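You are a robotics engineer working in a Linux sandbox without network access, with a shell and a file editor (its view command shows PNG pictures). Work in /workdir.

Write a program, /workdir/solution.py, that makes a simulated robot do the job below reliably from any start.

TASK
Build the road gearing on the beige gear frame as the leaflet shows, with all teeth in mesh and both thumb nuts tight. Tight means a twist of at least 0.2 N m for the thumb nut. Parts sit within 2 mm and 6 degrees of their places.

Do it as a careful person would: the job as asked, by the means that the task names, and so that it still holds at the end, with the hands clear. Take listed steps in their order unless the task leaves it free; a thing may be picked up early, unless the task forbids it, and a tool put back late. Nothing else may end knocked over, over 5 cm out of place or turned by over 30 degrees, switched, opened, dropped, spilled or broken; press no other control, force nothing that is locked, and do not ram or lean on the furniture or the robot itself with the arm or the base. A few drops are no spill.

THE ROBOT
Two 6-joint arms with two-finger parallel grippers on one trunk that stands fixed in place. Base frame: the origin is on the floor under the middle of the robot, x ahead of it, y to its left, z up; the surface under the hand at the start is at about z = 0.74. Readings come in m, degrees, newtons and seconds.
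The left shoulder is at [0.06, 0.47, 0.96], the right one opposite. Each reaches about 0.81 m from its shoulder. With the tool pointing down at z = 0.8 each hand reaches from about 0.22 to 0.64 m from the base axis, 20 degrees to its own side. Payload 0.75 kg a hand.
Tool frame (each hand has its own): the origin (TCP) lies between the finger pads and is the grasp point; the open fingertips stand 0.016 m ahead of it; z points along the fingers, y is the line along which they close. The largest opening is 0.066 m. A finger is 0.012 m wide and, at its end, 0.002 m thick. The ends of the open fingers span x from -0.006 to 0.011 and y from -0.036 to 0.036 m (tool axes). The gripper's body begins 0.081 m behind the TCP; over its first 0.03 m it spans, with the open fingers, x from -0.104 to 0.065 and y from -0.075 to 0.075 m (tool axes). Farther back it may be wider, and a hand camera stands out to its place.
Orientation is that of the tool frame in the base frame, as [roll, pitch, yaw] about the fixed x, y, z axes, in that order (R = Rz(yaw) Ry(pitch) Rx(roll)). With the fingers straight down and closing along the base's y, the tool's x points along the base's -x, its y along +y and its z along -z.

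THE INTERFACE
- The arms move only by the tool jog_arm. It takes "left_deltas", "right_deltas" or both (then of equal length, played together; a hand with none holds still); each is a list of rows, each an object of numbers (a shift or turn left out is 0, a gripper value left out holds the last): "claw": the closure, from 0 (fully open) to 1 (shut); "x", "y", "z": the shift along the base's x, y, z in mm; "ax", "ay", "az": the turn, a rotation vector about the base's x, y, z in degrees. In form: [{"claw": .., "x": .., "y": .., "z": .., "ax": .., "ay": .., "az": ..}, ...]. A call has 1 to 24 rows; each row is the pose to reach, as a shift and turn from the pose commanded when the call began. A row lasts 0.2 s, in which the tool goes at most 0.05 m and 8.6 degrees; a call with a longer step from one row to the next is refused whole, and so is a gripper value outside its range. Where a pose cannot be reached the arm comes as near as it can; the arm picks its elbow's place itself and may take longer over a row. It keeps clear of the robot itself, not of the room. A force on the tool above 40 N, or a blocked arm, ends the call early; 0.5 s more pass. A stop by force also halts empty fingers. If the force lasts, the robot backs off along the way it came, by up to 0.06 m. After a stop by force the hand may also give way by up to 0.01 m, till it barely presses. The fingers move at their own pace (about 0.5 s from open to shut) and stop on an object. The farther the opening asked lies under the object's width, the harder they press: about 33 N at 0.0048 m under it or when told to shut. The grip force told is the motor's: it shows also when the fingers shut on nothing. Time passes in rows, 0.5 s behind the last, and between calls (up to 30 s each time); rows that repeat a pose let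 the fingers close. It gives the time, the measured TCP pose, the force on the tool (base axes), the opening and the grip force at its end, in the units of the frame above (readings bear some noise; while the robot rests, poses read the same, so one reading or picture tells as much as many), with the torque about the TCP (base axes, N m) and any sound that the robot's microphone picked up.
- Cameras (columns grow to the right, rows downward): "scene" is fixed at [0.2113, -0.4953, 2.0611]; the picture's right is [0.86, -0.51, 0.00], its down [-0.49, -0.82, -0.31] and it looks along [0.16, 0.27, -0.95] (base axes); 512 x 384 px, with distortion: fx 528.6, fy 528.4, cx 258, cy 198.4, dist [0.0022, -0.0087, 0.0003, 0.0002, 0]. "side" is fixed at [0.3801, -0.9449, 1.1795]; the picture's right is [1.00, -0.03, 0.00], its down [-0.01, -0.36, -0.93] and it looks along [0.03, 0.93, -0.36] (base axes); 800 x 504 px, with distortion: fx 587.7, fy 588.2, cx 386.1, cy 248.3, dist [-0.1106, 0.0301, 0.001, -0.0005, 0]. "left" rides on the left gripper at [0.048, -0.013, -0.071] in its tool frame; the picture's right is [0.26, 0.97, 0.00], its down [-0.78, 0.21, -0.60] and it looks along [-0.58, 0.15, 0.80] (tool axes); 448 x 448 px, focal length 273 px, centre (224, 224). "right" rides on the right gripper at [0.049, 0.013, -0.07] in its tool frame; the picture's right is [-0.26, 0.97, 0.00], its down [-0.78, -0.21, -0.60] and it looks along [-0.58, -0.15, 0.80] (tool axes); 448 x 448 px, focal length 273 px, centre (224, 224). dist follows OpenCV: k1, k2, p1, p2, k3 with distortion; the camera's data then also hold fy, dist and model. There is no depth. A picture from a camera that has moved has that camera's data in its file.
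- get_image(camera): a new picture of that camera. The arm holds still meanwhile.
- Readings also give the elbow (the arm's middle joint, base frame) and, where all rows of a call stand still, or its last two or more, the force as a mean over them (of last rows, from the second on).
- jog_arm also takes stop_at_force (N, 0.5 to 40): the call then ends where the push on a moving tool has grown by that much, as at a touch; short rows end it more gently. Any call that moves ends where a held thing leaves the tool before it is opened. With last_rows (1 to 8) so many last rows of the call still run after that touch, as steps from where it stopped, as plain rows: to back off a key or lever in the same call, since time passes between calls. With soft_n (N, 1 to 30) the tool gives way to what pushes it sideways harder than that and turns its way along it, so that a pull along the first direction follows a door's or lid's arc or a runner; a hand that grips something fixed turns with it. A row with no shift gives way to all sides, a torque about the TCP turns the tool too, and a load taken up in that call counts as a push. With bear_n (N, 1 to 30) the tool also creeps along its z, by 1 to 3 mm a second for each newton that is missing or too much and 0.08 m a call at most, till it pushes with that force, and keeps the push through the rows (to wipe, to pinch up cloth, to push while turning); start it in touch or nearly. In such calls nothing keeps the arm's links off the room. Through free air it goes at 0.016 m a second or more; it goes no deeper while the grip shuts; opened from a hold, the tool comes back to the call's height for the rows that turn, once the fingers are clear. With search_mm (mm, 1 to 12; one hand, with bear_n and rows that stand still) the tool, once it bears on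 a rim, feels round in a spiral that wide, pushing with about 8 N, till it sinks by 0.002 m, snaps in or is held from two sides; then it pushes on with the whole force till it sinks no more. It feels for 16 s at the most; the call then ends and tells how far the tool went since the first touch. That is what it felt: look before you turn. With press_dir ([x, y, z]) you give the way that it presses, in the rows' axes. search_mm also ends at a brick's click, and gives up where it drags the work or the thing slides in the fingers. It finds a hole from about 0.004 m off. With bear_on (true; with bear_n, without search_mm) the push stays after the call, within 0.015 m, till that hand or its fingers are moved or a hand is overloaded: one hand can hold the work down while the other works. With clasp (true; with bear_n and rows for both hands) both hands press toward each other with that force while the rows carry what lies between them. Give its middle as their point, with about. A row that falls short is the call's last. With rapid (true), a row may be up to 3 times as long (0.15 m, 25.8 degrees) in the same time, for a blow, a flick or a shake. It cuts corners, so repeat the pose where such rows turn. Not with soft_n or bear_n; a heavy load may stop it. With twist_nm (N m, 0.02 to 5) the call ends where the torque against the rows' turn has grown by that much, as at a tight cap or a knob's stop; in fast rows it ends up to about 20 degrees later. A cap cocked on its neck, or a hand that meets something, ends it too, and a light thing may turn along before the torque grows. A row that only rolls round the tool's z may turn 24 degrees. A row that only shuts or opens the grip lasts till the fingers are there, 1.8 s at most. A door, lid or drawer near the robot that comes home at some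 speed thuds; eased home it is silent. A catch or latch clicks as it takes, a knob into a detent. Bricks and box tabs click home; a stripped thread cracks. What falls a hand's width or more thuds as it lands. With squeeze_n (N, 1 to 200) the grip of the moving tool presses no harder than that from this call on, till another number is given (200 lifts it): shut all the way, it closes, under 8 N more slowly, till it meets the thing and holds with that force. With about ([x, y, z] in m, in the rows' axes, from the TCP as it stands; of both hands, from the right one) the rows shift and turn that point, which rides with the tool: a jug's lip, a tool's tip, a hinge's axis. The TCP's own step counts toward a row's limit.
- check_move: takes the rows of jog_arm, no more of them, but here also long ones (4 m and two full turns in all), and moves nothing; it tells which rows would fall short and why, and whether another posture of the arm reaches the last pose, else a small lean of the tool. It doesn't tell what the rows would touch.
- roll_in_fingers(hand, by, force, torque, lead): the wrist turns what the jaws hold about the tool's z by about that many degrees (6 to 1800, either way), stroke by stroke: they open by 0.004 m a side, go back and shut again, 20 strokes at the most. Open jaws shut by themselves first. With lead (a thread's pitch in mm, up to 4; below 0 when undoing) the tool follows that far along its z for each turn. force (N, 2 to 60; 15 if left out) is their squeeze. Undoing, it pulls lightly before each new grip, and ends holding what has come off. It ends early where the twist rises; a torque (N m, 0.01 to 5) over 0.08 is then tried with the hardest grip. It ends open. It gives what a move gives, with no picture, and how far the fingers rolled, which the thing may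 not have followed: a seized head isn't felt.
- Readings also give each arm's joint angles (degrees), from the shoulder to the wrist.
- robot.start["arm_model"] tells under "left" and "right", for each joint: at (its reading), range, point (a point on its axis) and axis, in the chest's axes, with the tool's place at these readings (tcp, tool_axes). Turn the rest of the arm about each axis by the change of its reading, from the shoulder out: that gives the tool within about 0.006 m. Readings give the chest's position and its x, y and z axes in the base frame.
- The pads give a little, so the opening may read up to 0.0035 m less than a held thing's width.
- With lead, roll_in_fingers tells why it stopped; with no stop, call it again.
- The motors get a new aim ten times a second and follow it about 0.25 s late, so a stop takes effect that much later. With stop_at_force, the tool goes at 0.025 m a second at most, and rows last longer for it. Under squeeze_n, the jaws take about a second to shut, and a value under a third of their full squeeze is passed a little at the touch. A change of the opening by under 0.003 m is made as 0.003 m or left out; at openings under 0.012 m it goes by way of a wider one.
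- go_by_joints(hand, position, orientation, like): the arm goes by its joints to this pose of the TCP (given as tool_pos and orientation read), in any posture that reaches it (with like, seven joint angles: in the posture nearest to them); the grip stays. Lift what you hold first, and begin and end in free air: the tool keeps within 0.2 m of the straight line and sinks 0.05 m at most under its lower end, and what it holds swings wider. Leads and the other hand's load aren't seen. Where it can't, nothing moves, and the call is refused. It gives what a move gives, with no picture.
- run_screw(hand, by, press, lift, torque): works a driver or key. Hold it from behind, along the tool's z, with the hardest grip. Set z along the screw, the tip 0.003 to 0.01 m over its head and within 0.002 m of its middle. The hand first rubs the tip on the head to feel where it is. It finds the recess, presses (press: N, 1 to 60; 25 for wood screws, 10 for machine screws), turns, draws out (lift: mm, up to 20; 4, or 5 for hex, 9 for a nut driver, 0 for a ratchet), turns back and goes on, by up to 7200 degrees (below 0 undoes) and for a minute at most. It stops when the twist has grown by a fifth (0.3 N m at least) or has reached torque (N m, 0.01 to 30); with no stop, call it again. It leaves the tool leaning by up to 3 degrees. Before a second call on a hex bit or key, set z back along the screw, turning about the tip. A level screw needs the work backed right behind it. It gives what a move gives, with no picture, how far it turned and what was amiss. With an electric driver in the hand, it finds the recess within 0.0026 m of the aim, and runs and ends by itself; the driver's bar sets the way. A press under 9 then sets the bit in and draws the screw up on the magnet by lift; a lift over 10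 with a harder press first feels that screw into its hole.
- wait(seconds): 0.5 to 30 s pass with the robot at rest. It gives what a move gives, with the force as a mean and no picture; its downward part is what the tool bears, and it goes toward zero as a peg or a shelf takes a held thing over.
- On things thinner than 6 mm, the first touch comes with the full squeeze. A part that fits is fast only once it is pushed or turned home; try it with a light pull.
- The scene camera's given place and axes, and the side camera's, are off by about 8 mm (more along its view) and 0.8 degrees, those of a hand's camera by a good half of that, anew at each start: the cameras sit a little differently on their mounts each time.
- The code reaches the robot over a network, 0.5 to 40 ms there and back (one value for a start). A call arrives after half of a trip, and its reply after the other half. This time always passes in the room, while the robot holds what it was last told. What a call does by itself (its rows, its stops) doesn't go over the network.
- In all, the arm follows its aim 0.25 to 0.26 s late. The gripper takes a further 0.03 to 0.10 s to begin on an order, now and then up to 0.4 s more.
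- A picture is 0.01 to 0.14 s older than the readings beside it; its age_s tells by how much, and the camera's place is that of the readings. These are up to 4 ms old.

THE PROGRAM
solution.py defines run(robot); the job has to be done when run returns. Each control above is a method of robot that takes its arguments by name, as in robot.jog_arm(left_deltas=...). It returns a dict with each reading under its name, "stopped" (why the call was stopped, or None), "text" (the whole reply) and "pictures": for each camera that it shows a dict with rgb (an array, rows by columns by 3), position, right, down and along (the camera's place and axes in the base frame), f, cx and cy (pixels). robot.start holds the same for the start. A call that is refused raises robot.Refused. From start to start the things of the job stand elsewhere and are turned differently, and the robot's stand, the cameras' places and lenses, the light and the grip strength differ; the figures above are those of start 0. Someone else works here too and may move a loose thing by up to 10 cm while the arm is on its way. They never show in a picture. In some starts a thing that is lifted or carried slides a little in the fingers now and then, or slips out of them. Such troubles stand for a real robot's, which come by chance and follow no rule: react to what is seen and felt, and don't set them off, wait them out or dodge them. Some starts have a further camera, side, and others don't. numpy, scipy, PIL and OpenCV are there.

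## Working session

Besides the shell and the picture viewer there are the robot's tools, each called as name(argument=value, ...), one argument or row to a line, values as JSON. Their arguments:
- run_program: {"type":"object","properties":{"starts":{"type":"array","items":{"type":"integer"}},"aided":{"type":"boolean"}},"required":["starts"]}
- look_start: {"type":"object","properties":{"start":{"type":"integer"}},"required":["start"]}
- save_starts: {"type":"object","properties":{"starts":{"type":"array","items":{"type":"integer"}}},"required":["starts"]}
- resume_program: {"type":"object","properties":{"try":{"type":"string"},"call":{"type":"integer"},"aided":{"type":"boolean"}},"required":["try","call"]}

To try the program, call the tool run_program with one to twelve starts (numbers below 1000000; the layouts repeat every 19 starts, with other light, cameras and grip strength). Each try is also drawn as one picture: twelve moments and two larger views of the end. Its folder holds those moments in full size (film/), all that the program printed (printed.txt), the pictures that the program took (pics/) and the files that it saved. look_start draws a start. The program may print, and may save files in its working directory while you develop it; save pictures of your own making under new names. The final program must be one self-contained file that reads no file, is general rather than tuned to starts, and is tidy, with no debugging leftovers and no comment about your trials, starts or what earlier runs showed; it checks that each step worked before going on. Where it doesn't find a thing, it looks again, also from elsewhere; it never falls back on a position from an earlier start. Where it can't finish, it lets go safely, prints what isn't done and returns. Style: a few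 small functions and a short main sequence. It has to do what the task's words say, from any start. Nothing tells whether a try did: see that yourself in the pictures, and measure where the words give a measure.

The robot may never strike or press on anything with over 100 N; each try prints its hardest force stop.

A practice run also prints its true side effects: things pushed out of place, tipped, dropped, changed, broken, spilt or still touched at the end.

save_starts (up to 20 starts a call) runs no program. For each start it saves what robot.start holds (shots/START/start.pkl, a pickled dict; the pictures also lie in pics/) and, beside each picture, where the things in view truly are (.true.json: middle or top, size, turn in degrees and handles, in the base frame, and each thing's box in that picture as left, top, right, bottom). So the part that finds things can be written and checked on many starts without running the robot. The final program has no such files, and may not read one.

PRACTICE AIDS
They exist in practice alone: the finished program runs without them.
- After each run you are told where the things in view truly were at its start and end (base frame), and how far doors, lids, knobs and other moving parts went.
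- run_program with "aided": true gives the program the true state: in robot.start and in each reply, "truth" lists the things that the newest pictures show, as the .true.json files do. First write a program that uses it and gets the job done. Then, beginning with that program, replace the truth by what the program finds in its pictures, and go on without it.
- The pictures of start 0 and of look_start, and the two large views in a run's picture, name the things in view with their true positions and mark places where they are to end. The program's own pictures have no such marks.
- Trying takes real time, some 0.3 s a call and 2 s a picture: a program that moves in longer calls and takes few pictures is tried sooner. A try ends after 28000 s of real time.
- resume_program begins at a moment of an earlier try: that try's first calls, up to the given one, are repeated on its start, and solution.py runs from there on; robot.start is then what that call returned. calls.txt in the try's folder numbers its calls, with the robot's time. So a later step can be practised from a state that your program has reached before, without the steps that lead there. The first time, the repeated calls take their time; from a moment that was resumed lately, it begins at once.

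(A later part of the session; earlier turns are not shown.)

View /workdir/v/scenes_a.png

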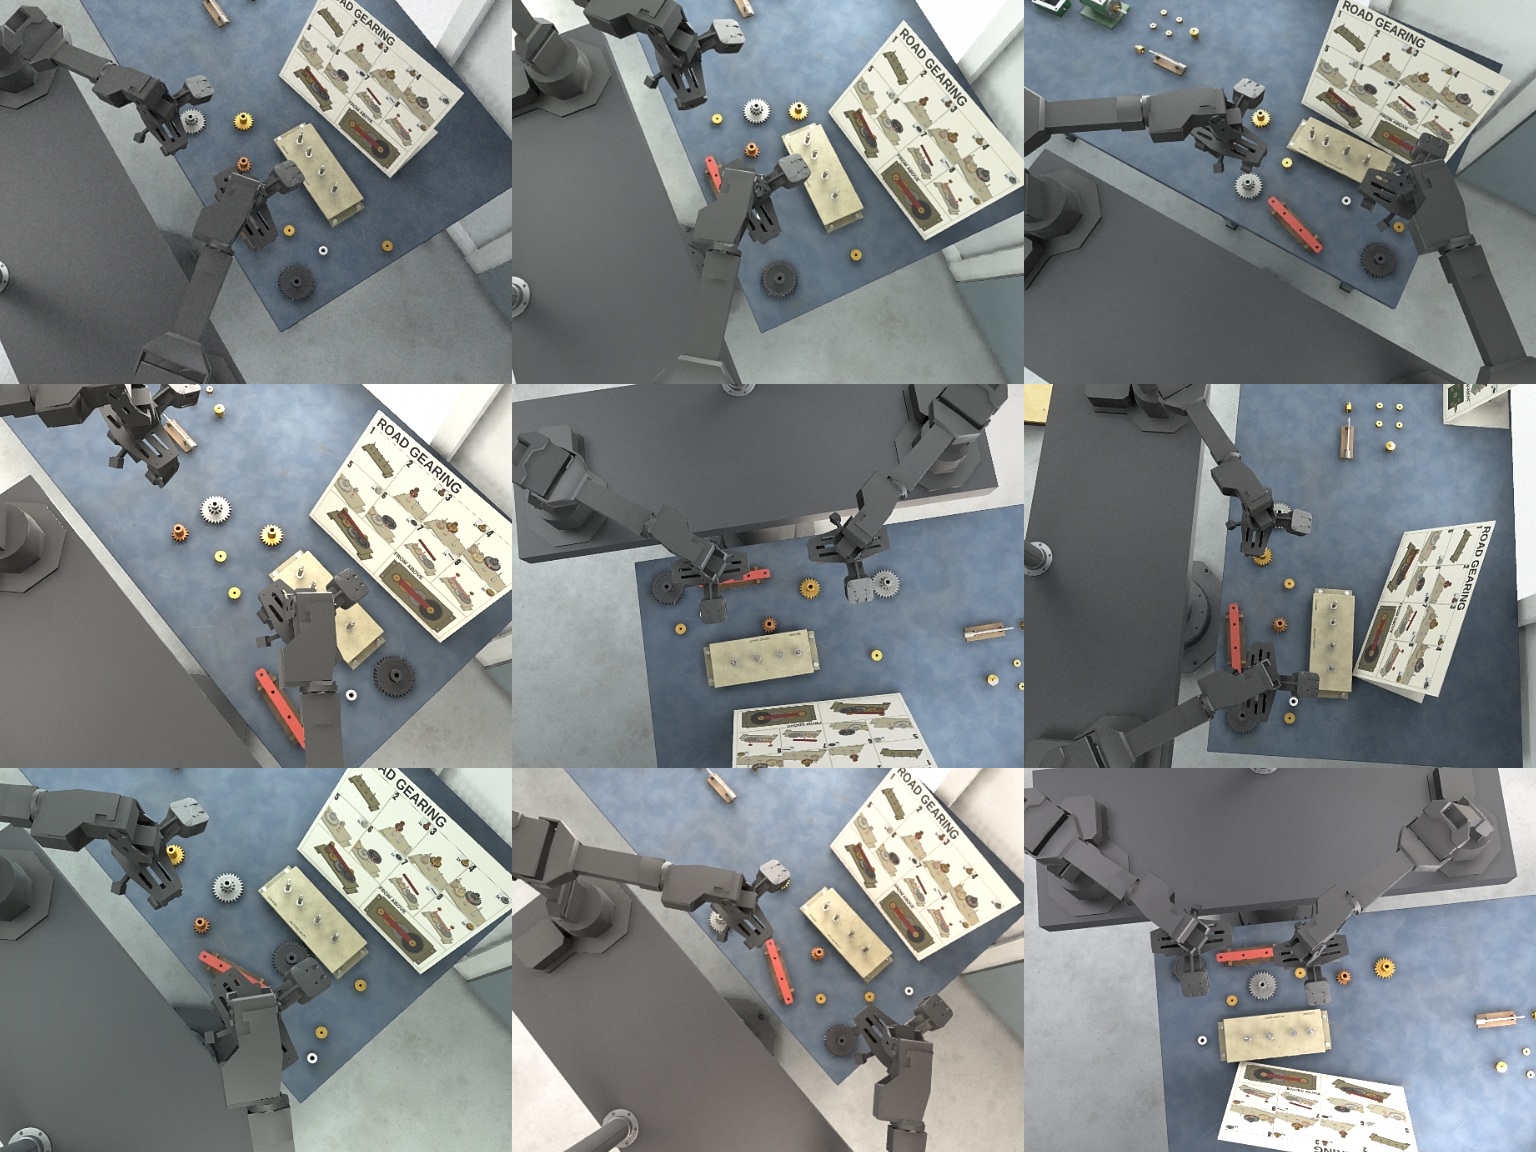

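View /workdir/v/scenes_b.png

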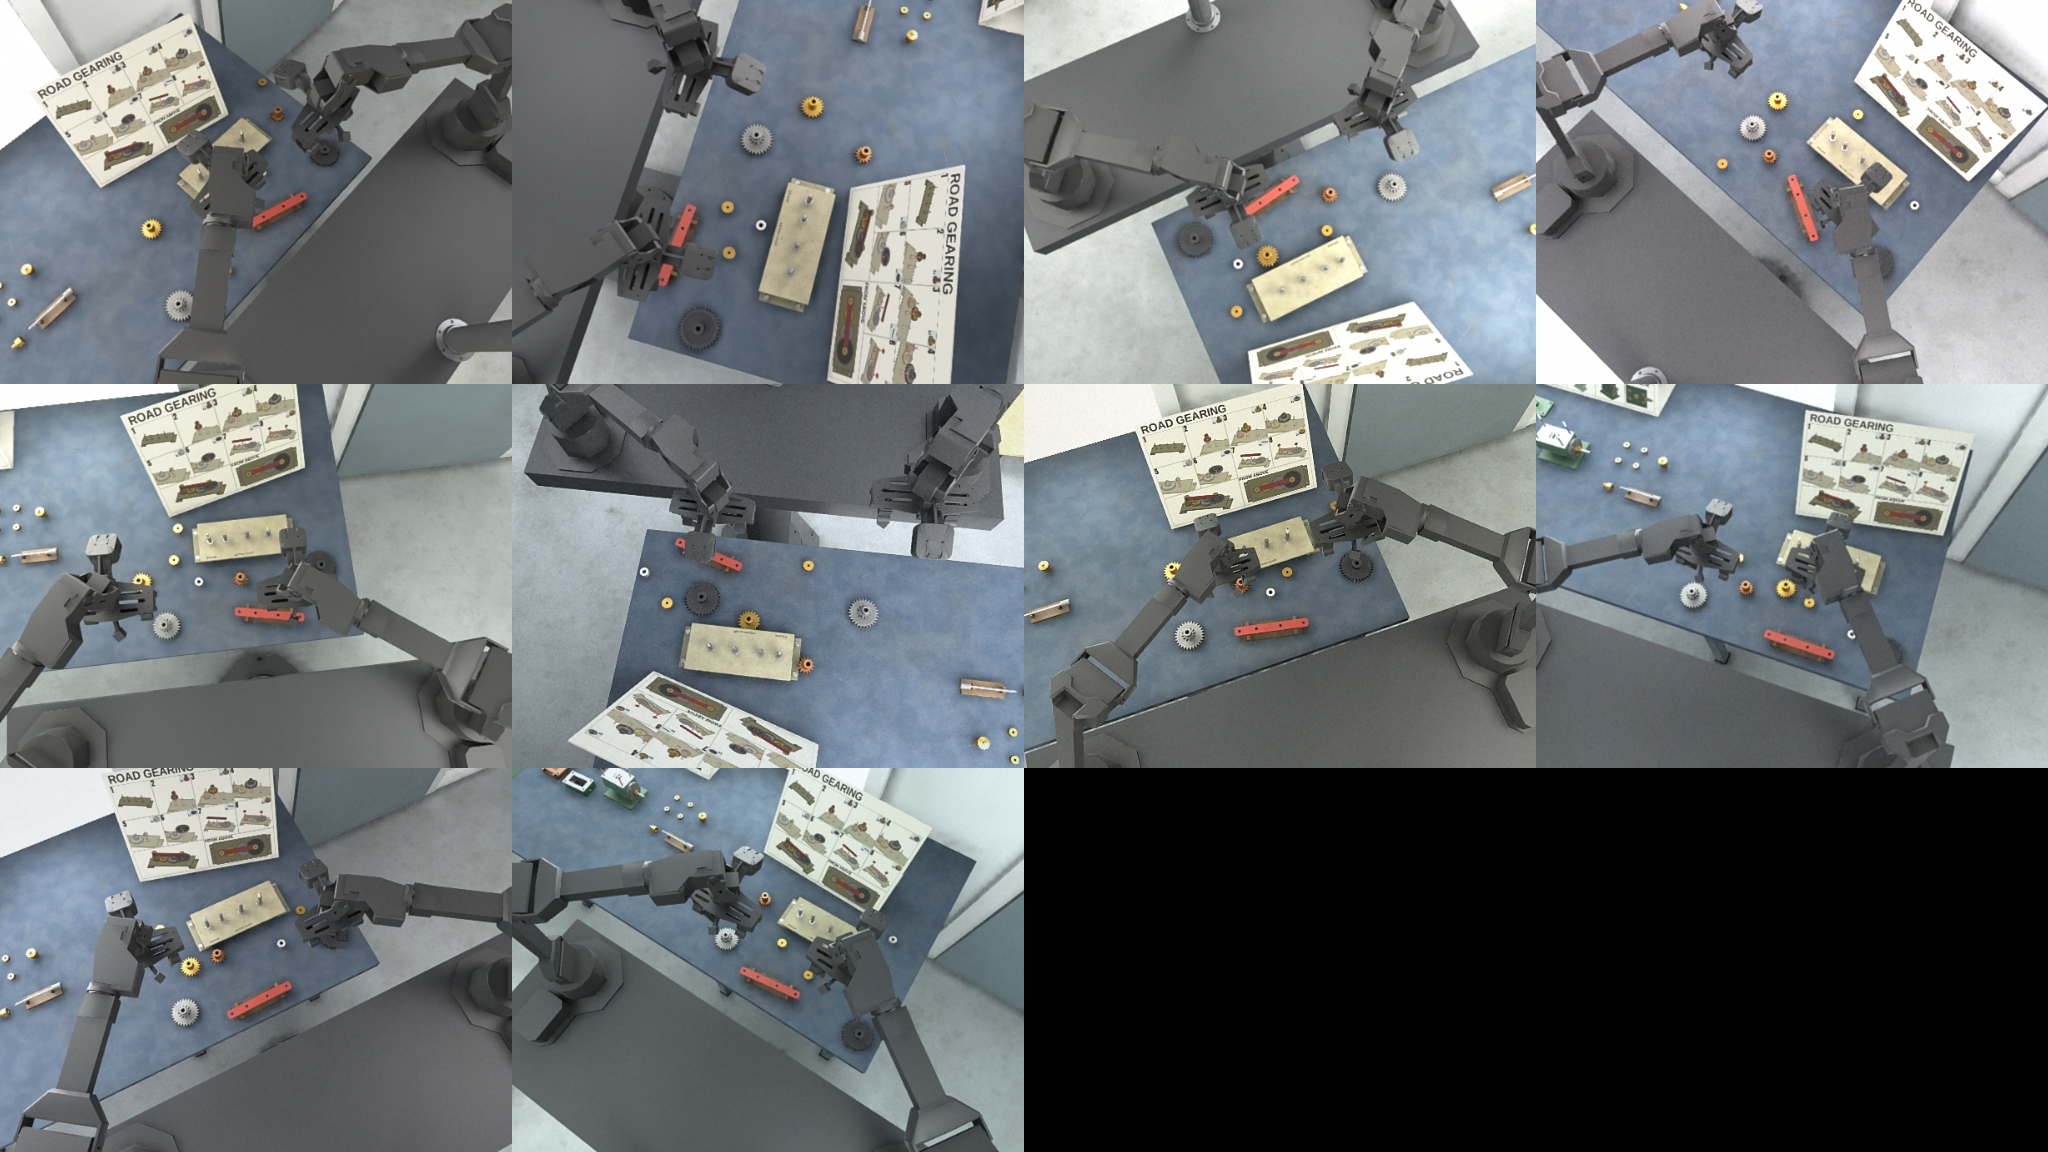

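View /workdir/v/sides_a.png

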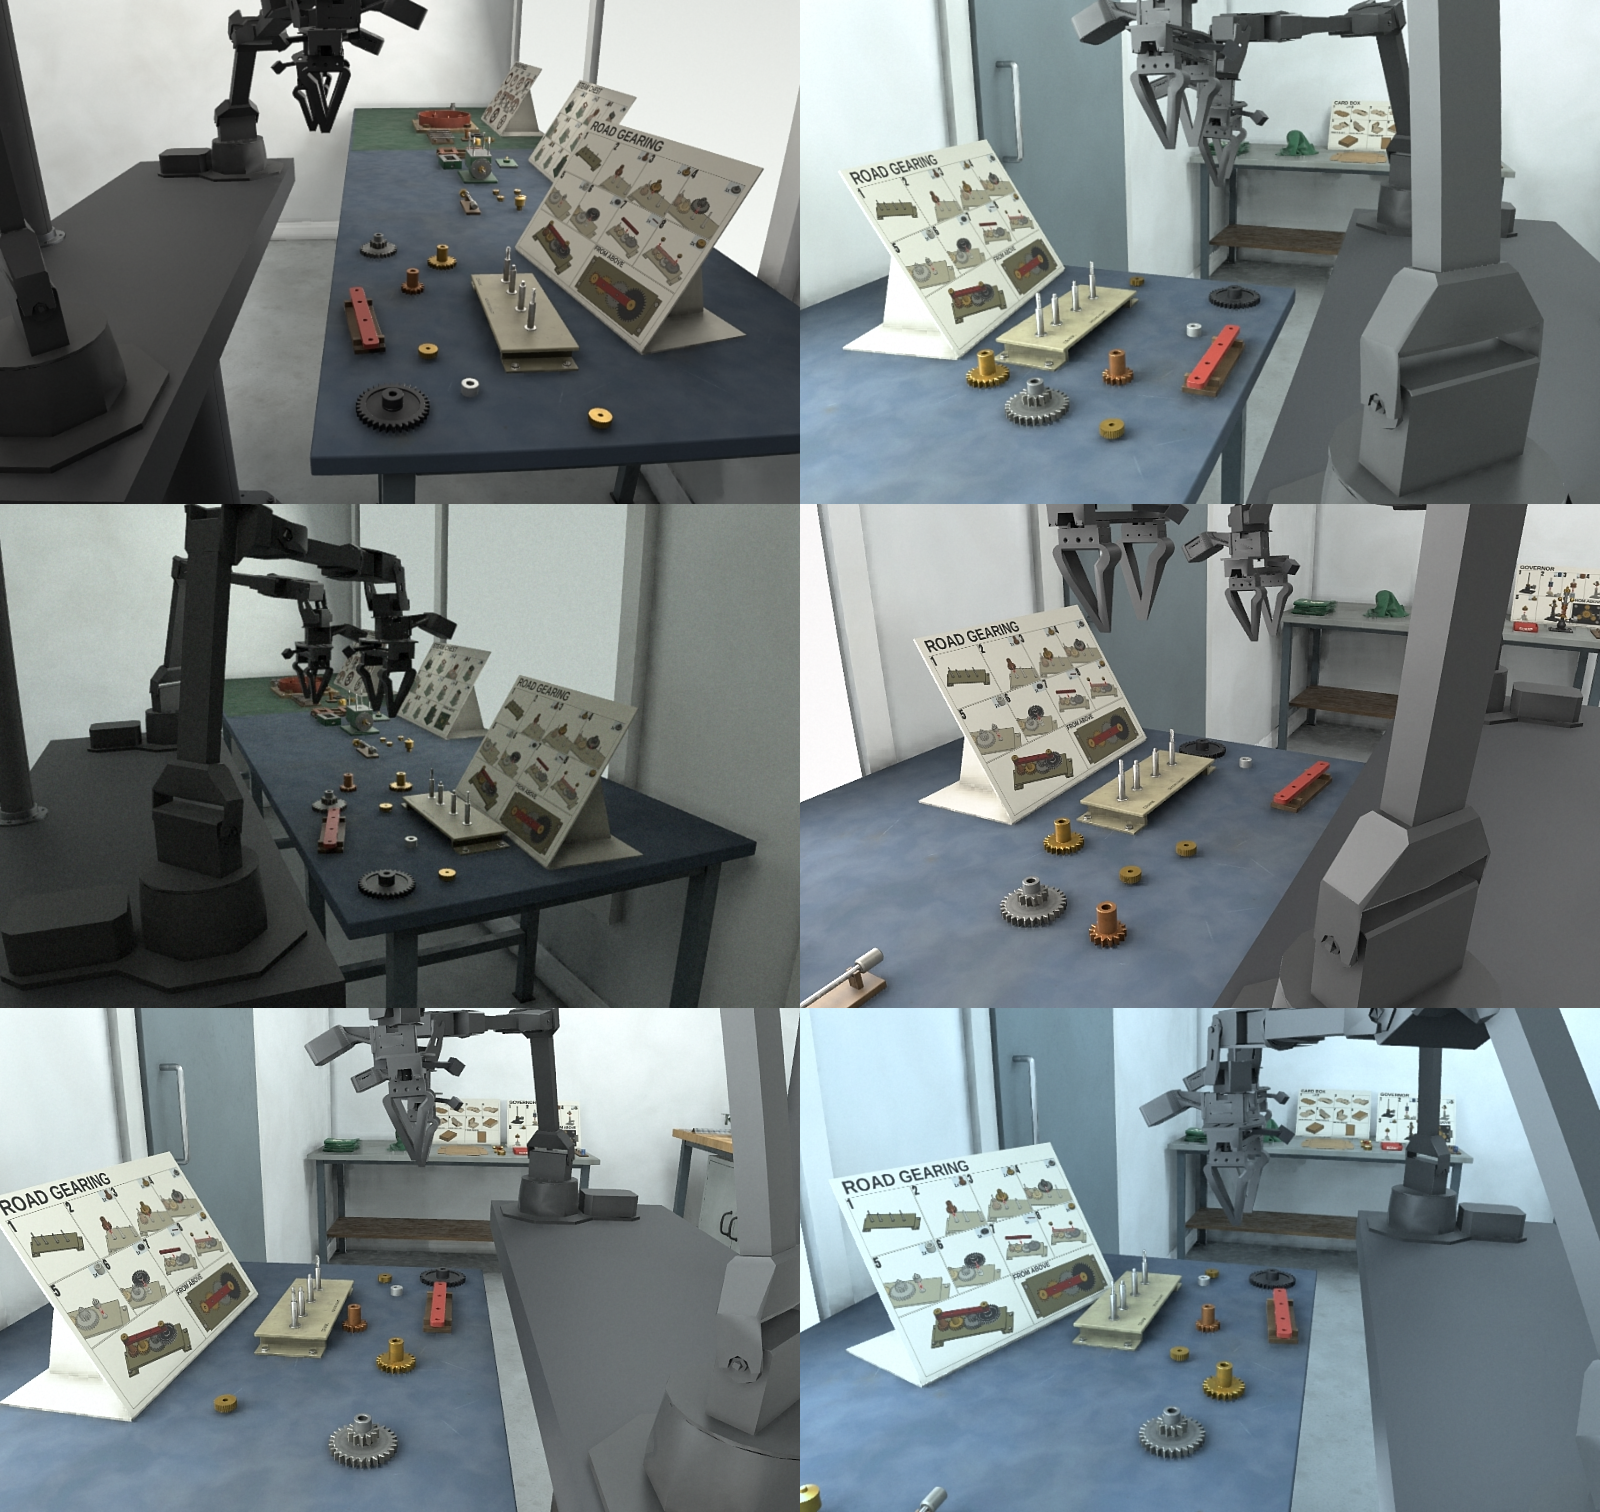

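```bash
cd /workdir; mkdir -p dev; cat > dev/base.py <<'EOF'
import numpy as np, pickle, cv2
from scipy.spatial.transform import Rotation as Rot
DOWN = np.diag([-1.0, 1.0, -1.0])
def rz(d): return Rot.from_euler('z', d, degrees=True).as_matrix()
def ry(d): return Rot.from_euler('y', d, degrees=True).as_matrix()
def rx(d): return Rot.from_euler('x', d, degrees=True).as_matrix()
class Arm:
    def __init__(s, robot, side):
        s.robot, s.side, s.r = robot, side, robot.start
    @property
    def p(s): return np.array(s.r[s.side + '_tool_pos'])
    @property
    def R(s): return Rot.from_euler('xyz', s.r[s.side + '_orientation'], degrees=True).as_matrix()
    def jog(s, rows, **kw):
        s.r = s.robot.jog_arm(**{s.side + '_deltas': rows}, **kw)
        return s.r
    def by(s, d=(0,0,0), w=(0,0,0), step=30, astep=7, hold=0, claw=None, **kw):
        d = np.array(d, float); w = np.array(w, float)
        n = int(max(1, np.ceil(np.linalg.norm(d)/step), np.ceil(np.linalg.norm(w)/astep)))
        n = min(n, 24-hold)
        rows = []
        for i in list(range(1, n+1)) + [n]*hold:
            row = dict(zip(('x','y','z','ax','ay','az'), map(float, np.r_[d, w]*i/n)))
            if claw is not None: row['claw'] = claw
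            rows.append(row)
        return s.jog(rows, **kw)
    def to(s, p, R=None, it=1, **kw):
        for _ in range(it):
            w = np.zeros(3) if R is None else Rot.from_matrix(R @ s.R.T).as_rotvec(degrees=True)
            s.by((np.array(p) - s.p)*1000, w, **kw)
        return s.r
LOG = []
def snap(robot, cam, tag):
    r = robot.get_image(camera=cam)
    LOG.append((tag, cam, r))
    pickle.dump(LOG, open('log.pkl', 'wb'))
    return r
EOF
cat dev/base.py > solution.py; cat >> solution.py <<'EOF'
def run(robot):
    R = Arm(robot, 'right'); L = Arm(robot, 'left')
    r = L.to([0.3, 0.35, 1.05], DOWN)
    print(r['text']); print(r.keys(), r['pictures'].keys())
    for i, (p, pitch) in enumerate([([0.62,-0.07,0.95], -15), ([0.66,-0.16,0.95], -15), ([0.66,0.02,0.95], -15), ([0.66,-0.16,0.89], -15), ([0.66,0.02,0.89], -15),([0.56,-0.08,0.86], 0),([0.52,-0.12,0.84], 0)]):
        for k in range(2):
            r = R.to(p, ry(pitch) @ DOWN)
            print(p, pitch, R.p, r['right_orientation'], r['right_contact_force'], r['stopped'])
        r = snap(robot, 'right', i)
    print(r['text']); print(r.get('truth'))
EOF
```

```text
(no output)
```

run_program(
  starts=[0],
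  aided=true,
)

```text
start 0: the program ran to its end; ended at 16 s after 22 calls; force stops 0; side effects: none; picture: runs/002_start0/film.png
truly, at the start (base frame, m): crank pinion middle [0.449, -0.031, 0.759], turned -155.0 degrees; idler gear middle [0.514, 0.079, 0.759], turned -172.0 degrees; double gear middle [0.394, 0.151, 0.759], turned 166.0 degrees; shaft spacer middle [0.5, -0.332, 0.747], turned 101.0 degrees; final wheel middle [0.401, -0.364, 0.752], turned -38.0 degrees; bridge bar middle [0.364, -0.158, 0.762], turned -82.0 degrees; thumb nut middle [0.644, -0.405, 0.747], turned -86.0 degrees; thumb nut middle [0.455, -0.244, 0.747], turned 88.0 degrees; bar rest middle [0.364, -0.158, 0.749], turned -82.0 degrees
truly, at the end (base frame, m): crank pinion middle [0.449, -0.031, 0.759], turned -155.0 degrees; idler gear middle [0.514, 0.079, 0.759], turned -172.0 degrees; double gear middle [0.394, 0.151, 0.759], turned 166.0 degrees; shaft spacer middle [0.5, -0.332, 0.747], turned 101.0 degrees; final wheel middle [0.401, -0.364, 0.752], turned -38.0 degrees; bridge bar middle [0.364, -0.158, 0.762], turned -82.0 degrees; thumb nut middle [0.644, -0.405, 0.747], turned -86.0 degrees; thumb nut middle [0.455, -0.244, 0.747], turned 88.0 degrees; bar rest middle [0.364, -0.158, 0.749], turned -82.0 degrees; leaflet middle [0.81, -0.035, 0.873], turned -78.0 degrees; valve spindle middle [0.627, 0.428, 0.765], turned -90.0 degrees
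5] -15 [ 0.5435 -0.1206  0.9742] [-179.7, 10.5, -179.7] [-1.8, -0.5, 0.6] None
[0.66, 0.02, 0.95] -15 [ 0.5434 -0.1207  0.9747] [-179.8, 10.5, -179.7] [-1.0, -0.4, 0.4] None
[0.66, -0.16, 0.89] -15 [ 0.5512 -0.125   0.9676] [-179.7, 10.9, -179.8] [-1.5, -0.8, 1.1] None
[0.66, -0.16, 0.89] -15 [ 0.5582 -0.1274  0.955 ] [-179.5, 10.9, -179.7] [0.1, 1.5, -0.7] None
[0.66, 0.02, 0.89] -15 [ 0.5599 -0.1261  0.95  ] [-179.6, 11.0, -179.3] [1.5, 0.4, -1.4] None
[0.66, 0.02, 0.89] -15 [ 0.5586 -0.1272  0.9567] [-179.7, 11.1, -179.5] [-3.1, -1.1, -0.1] None
[0.56, -0.08, 0.86] 0 [ 0.5578 -0.1258  0.9343] [-179.0, 9.4, -179.8] [2.8, 2.7, -1.3] None
[0.56, -0.08, 0.86] 0 [ 0.5601 -0.1232  0.9407] [179.9, 10.4, -180.0] [1.6, 0.2, -0.1] None
[0.52, -0.12, 0.84] 0 [ 0.5163 -0.1244  0.8448] [-179.8, -0.2, 179.7] [-5.3, -3.0, -0.7] None
[0.52, -0.12, 0.84] 0 [ 0.5202 -0.1201  0.8396] [180.0, -0.2, 179.7] [-5.4, -3.4, 0.3] None
taken
[{'name': 'crank pinion', 'centre': [0.449, -0.031, 0.759], 'size': [0.04, 0.039, 0.038], 'yaw': -155.0, 'tilt': 0, 'foot_top_z': [0.74, 0.778]}, {'name': 'idler gear', 'centre': [0.514, 0.079, 0.759], 'size': [0.055, 0.055, 0.038], 'yaw': -172.0, 'tilt': 0, 'foot_top_z': [0.74, 0.778]}, {'name': 'double gear', 'centre': [0.394, 0.151, 0.759], 'size': [0.075, 0.075, 0.038], 'yaw': 166.0, 'tilt': 0, 'foot_top_z': [0.74, 0.778]}, {'name': 'shaft spacer', 'centre': [0.5, -0.332, 0.747], 'size': [0.022, 0.022, 0.014], 'yaw': 101.0, 'tilt': 0, 'foot_top_z': [0.74, 0.754]}, {'name': 'final wheel', 'centre': [0.401, -0.364, 0.752], 'size': [0.09, 0.09, 0.024], 'yaw': -38.0, 'tilt': 0, 'foot_top_z': [0.74, 0.764]}, {'name': 'bridge bar', 'centre': [0.364, -0.158, 0.762], 'size': [0.185, 0.022, 0.008], 'yaw': -82.0, 'tilt': 0, 'foot_top_z': [0.758, 0.766]}, {'name':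 'thumb nut', 'centre': [0.644, -0.405, 0.747], 'size': [0.027, 0.027, 0.013], 'yaw': -86.0, 'tilt': 0, 'foot_top_z': [0.74, 0.753]}, {'name': 'thumb nut', 'centre': [0.455, -0.244, 0.747], 'size': [0.027, 0.027, 0.013], 'yaw': 88.0, 'tilt': 0, 'foot_top_z': [0.74, 0.753]}, {'name': 'bar rest', 'centre': [0.364, -0.158, 0.749], 'size': [0.15, 0.045, 0.018], 'yaw': -82.0, 'tilt': 0, 'foot_top_z': [0.74, 0.758]}, {'name': 'leaflet', 'centre': [0.81, -0.035, 0.873], 'size': [0.42, 0.193, 0.265], 'yaw': -78.0, 'tilt': 0, 'foot_top_z': [0.74, 1.005]}, {'name': 'valve spindle', 'centre': [0.627, 0.428, 0.765], 'size': [0.128, 0.015, 0.015], 'yaw': -90.0, 'tilt': 15, 'foot_top_z': [0.756, 0.774]}]
```

```bash
cd /workdir; ls runs/002_start0 runs/002_start0/*/; cut -c1-400 runs/002_start0/printed.txt | head -50; cat runs/002_start0/calls.txt | cut -c1-200
```

```text
runs/002_start0:
calls.txt
film
film.png
log.pkl
pics
printed.txt
solution.py

runs/002_start0/film/:
00_0s.png
01_0s.png
02_6s.png
03_6s.png
04_6s.png
05_11s.png
06_11s.png
07_16s.png
08_16s.png
09_16s.png
10_16s.png
11_16s.png

runs/002_start0/pics/:
000_left.json
000_left.png
000_right.json
000_right.png
000_scene.json
000_scene.png
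000_side.json
000_side.png
005_right.json
005_right.png
008_right.json
008_right.png
011_right.json
011_right.png
015_right.json
015_right.png
018_right.json
018_right.png
021_right.json
021_right.png
025_right.json
025_right.png
clock: 3.0
left_tool_pos: [0.3007, 0.3492, 1.0573]
left_orientation: [-179.5, -0.2, -179.7]
left_contact_force: [3.1, -2.3, 1.2]
left_torque: [0.03, -0.05, 0.02]
left_finger_gap: 0.066
left_gripper_force: 0.0
left_joint angles: [26.2, -17.0, 0.0, 108.4, 0.6, 88.6, 26.4]
left_elbow: [0.0321, 0.4839, 1.2641]
right_tool_pos: [0.3338, -0.2524, 1.0788]
right_orientation: [-179.3, -0.9, -179.9]
right_contact_force: [0.3, -0.9, 0.6]
right_torque: [-0.01, 0.01, 0.0]
right_finger_gap: 0.066
right_gripper_force: 0.0
right_joint angles: [38.5, -1.0, 0.0, 87.6, 0.0, 94.5, 38.4]
right_elbow: [0.103, -0.4362, 1.261]
left joints allow a turn about the tool's z of: [200.0, -150.0]
chest position: [0.0, 0.0001, 0.9599]
chest axes: [[1.0, 0.0, 0.0], [0.0, 1.0, 0.0], [0.0, 0.0, 1.0]]
dict_keys(['stopped', 'text', 'clock', 'left_tool_pos', 'left_orientation', 'left_contact_force', 'left_torque', 'left_finger_gap', 'left_gripper_force', 'left_joint angles', 'left_elbow', 'right_tool_pos', 'right_orientation', 'right_contact_force', 'right_torque', 'right_finger_gap', 'right_gripper_force', 'right_joint angles', 'right_elbow', "left joints allow a turn about the tool's z of", 'ch
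[0.62, -0.07, 0.95] -15 [ 0.5366 -0.1188  0.9758] [-179.2, 9.8, -179.9] [-2.6, -3.3, -1.2] None
[0.62, -0.07, 0.95] -15 [ 0.5394 -0.1163  0.9847] [179.6, 11.2, 179.9] [0.0, 0.5, 0.8] None
[0.66, -0.16, 0.95] -15 [ 0.5415 -0.1189  0.9794] [179.9, 10.8, -179.8] [-1.3, -0.7, 1.0] None
[0.66, -0.16, 0.95] -15 [ 0.5419 -0.1215  0.9717] [-179.3, 9.9, -179.7] [-1.0, -1.3, 1.1] None
[0.66, 0.02, 0.95] -15 [ 0.5435 -0.1206  0.9742] [-179.7, 10.5, -179.7] [-1.8, -0.5, 0.6] None
[0.66, 0.02, 0.95] -15 [ 0.5434 -0.1207  0.9747] [-179.8, 10.5, -179.7] [-1.0, -0.4, 0.4] None
[0.66, -0.16, 0.89] -15 [ 0.5512 -0.125   0.9676] [-179.7, 10.9, -179.8] [-1.5, -0.8, 1.1] None
[0.66, -0.16, 0.89] -15 [ 0.5582 -0.1274  0.955 ] [-179.5, 10.9, -179.7] [0.1, 1.5, -0.7] None
[0.66, 0.02, 0.89] -15 [ 0.5599 -0.1261  0.95  ] [-179.6, 11.0, -179.3] [1.5, 0.4, -1.4] None
[0.66, 0.02, 0.89] -15 [ 0.5586 -0.1272  0.9567] [-179.7, 11.1, -179.5] [-3.1, -1.1, -0.1] None
[0.56, -0.08, 0.86] 0 [ 0.5578 -0.1258  0.9343] [-179.0, 9.4, -179.8] [2.8, 2.7, -1.3] None
[0.56, -0.08, 0.86] 0 [ 0.5601 -0.1232  0.9407] [179.9, 10.4, -180.0] [1.6, 0.2, -0.1] None
[0.52, -0.12, 0.84] 0 [ 0.5163 -0.1244  0.8448] [-179.8, -0.2, 179.7] [-5.3, -3.0, -0.7] None
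[0.52, -0.12, 0.84] 0 [ 0.5202 -0.1201  0.8396] [180.0, -0.2, 179.7] [-5.4, -3.4, 0.3] None
taken
[{'name': 'crank pinion', 'centre': [0.449, -0.031, 0.759], 'size': [0.04, 0.039, 0.038], 'yaw': -155.0, 'tilt': 0, 'foot_top_z': [0.74, 0.778]}, {'name': 'idler gear', 'centre': [0.514, 0.079, 0.759], 'size': [0.055, 0.055, 0.038], 'yaw': -172.0, 'tilt': 0, 'foot_top_z': [0.74, 0.778]}, {'name': 'double gear', 'centre': [0.394, 0.151, 0.759], 'size': [0.075, 0.075, 0.038], 'yaw': 166.0, 'tilt': 0
1 3.0 s jog_arm
2 5.5 s jog_arm
3 6.2 s jog_arm
4 6.2 s get_image
5 7.0 s jog_arm
6 7.7 s jog_arm
7 7.7 s get_image
8 8.4 s jog_arm
9 9.1 s jog_arm
10 9.1 s get_image
11 9.9 s jog_arm
12 10.6 s jog_arm
13 10.6 s get_image
14 11.3 s jog_arm
15 12.1 s jog_arm
16 12.1 s get_image
17 12.8 s jog_arm
18 13.5 s jog_arm
19 13.5 s get_image
20 14.9 s jog_arm
21 15.7 s jog_arm
22 15.7 s get_image
```

View /workdir/runs/002_start0/film.png

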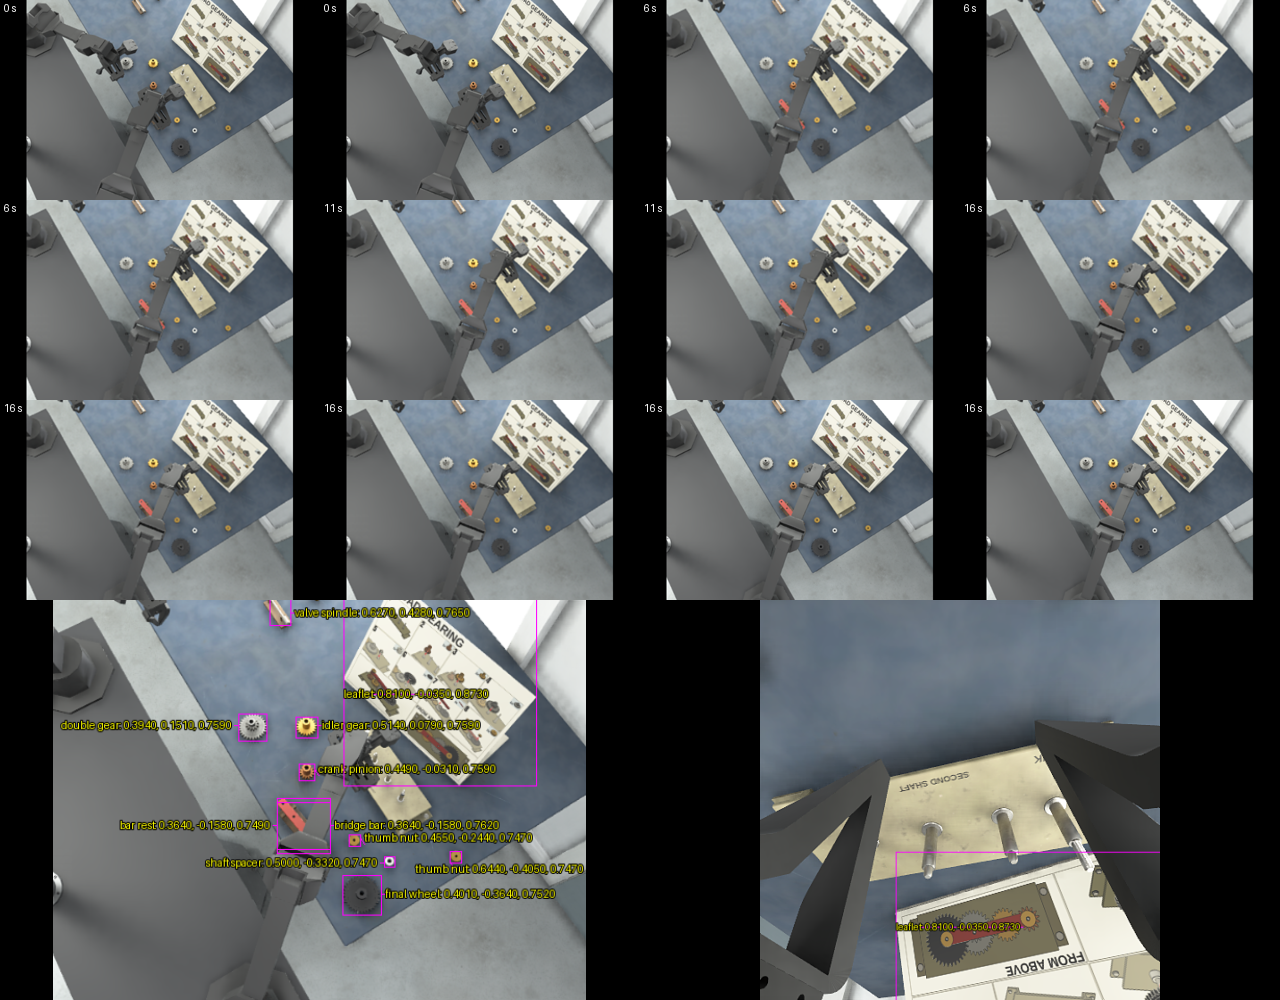

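```bash
cd /workdir; python3 -c "
import cv2,numpy as np
a=[cv2.resize(cv2.imread(f'runs/002_start0/pics/{n}_right.png')[::-1,::-1],None,fx=2,fy=2,interpolation=cv2.INTER_CUBIC) for n in ('021','025')]
cv2.imwrite('v/a.png',np.hstack(a))
im=cv2.imread('shots/3/pics/000_side.png')[90:330,90:360]
cv2.imwrite('v/b.png',cv2.resize(im,None,fx=5,fy=5,interpolation=cv2.INTER_CUBIC))
"
```

```text
(no output)
```

View /workdir/v/a.png

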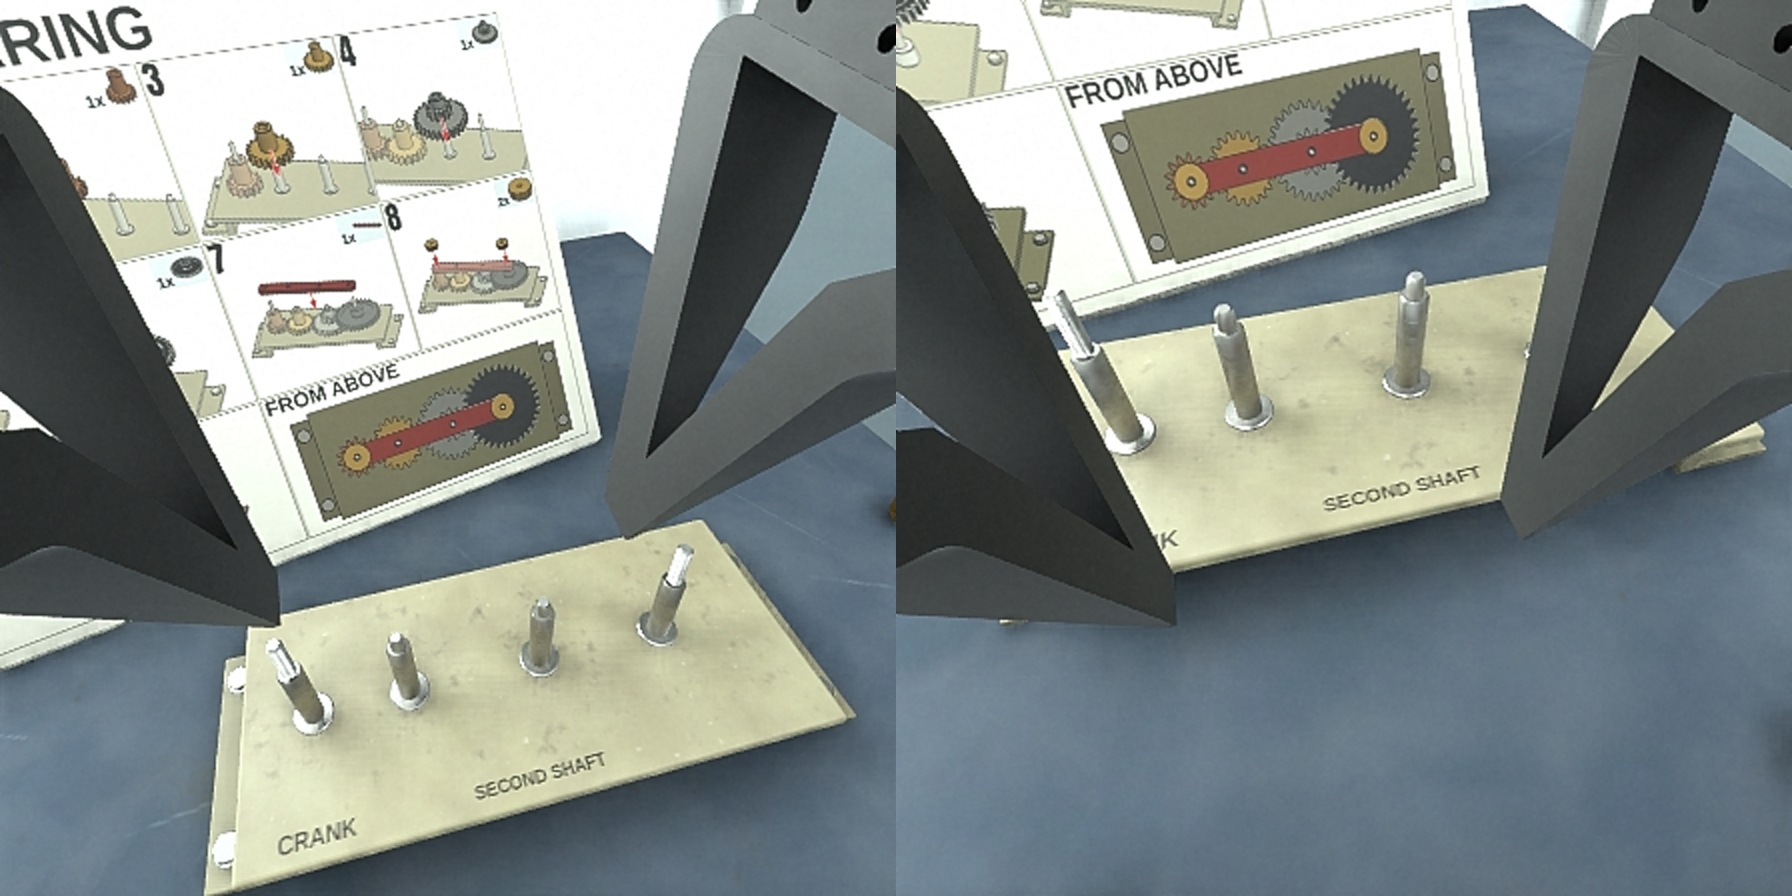

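```bash
cd /workdir; cat > dev/ortho.py <<'EOF'
import pickle,json,cv2,numpy as np
def proj(c,P):
    P=np.asarray(P,float)-c['position']
    x=P@c['right'];y=P@c['down'];z=P@c['along']
    x=x/z;y=y/z
    if 'dist' in c:
        k1,k2,p1,p2,k3=c['dist'];r2=x*x+y*y;g=1+k1*r2+k2*r2*r2+k3*r2**3
        x,y=x*g+2*p1*x*y+p2*(r2+2*x*x),y*g+p1*(r2+2*y*y)+2*p2*x*y
    return np.stack([c['f']*x+c['cx'],c.get('fy',c['f'])*y+c['cy']],-1)
def ortho(c,z,x0=0.2,x1=0.8,y0=-0.5,y1=0.5,res=0.002):
    X,Y=np.meshgrid(np.arange(x1,x0,-res),np.arange(y1,y0,-res),indexing='ij')
    uv=proj(c,np.stack([X,Y,np.full_like(X,z)],-1)).astype(np.float32)
    return cv2.remap(c['rgb'],uv[...,0]-.5,uv[...,1]-.5,cv2.INTER_LINEAR)
def mont(L,n):
    L=list(L)
    while len(L)%n: L.append(np.zeros_like(L[0]))
    return np.vstack([np.hstack(L[i:i+n]) for i in range(0,len(L),n)])
if __name__=='__main__':
    S=[]
    for s in range(19):
        d=pickle.load(open(f'shots/{s}/start.pkl','rb'))
        o=ortho(d['pictures']['scene'],0.76).copy()
        for sy in (0.47,-0.47):
            c=(int((0.5-sy)/0.002),int((0.8-0.06)/0.002))
            for r,col in ((0.6,(255,0,0)),(0.66,(0,255,0)),(0.72,(0,0,255))):
                cv2.circle(o,c,int(r/0.002),col,1)
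        cv2.putText(o,str(s),(5,20),0,0.7,(255,255,0),2)
        S.append(o)
    cv2.imwrite('v/a.png',mont(S,4)[...,::-1])
EOF
python3 dev/ortho.py
```

```text
(no output)
```

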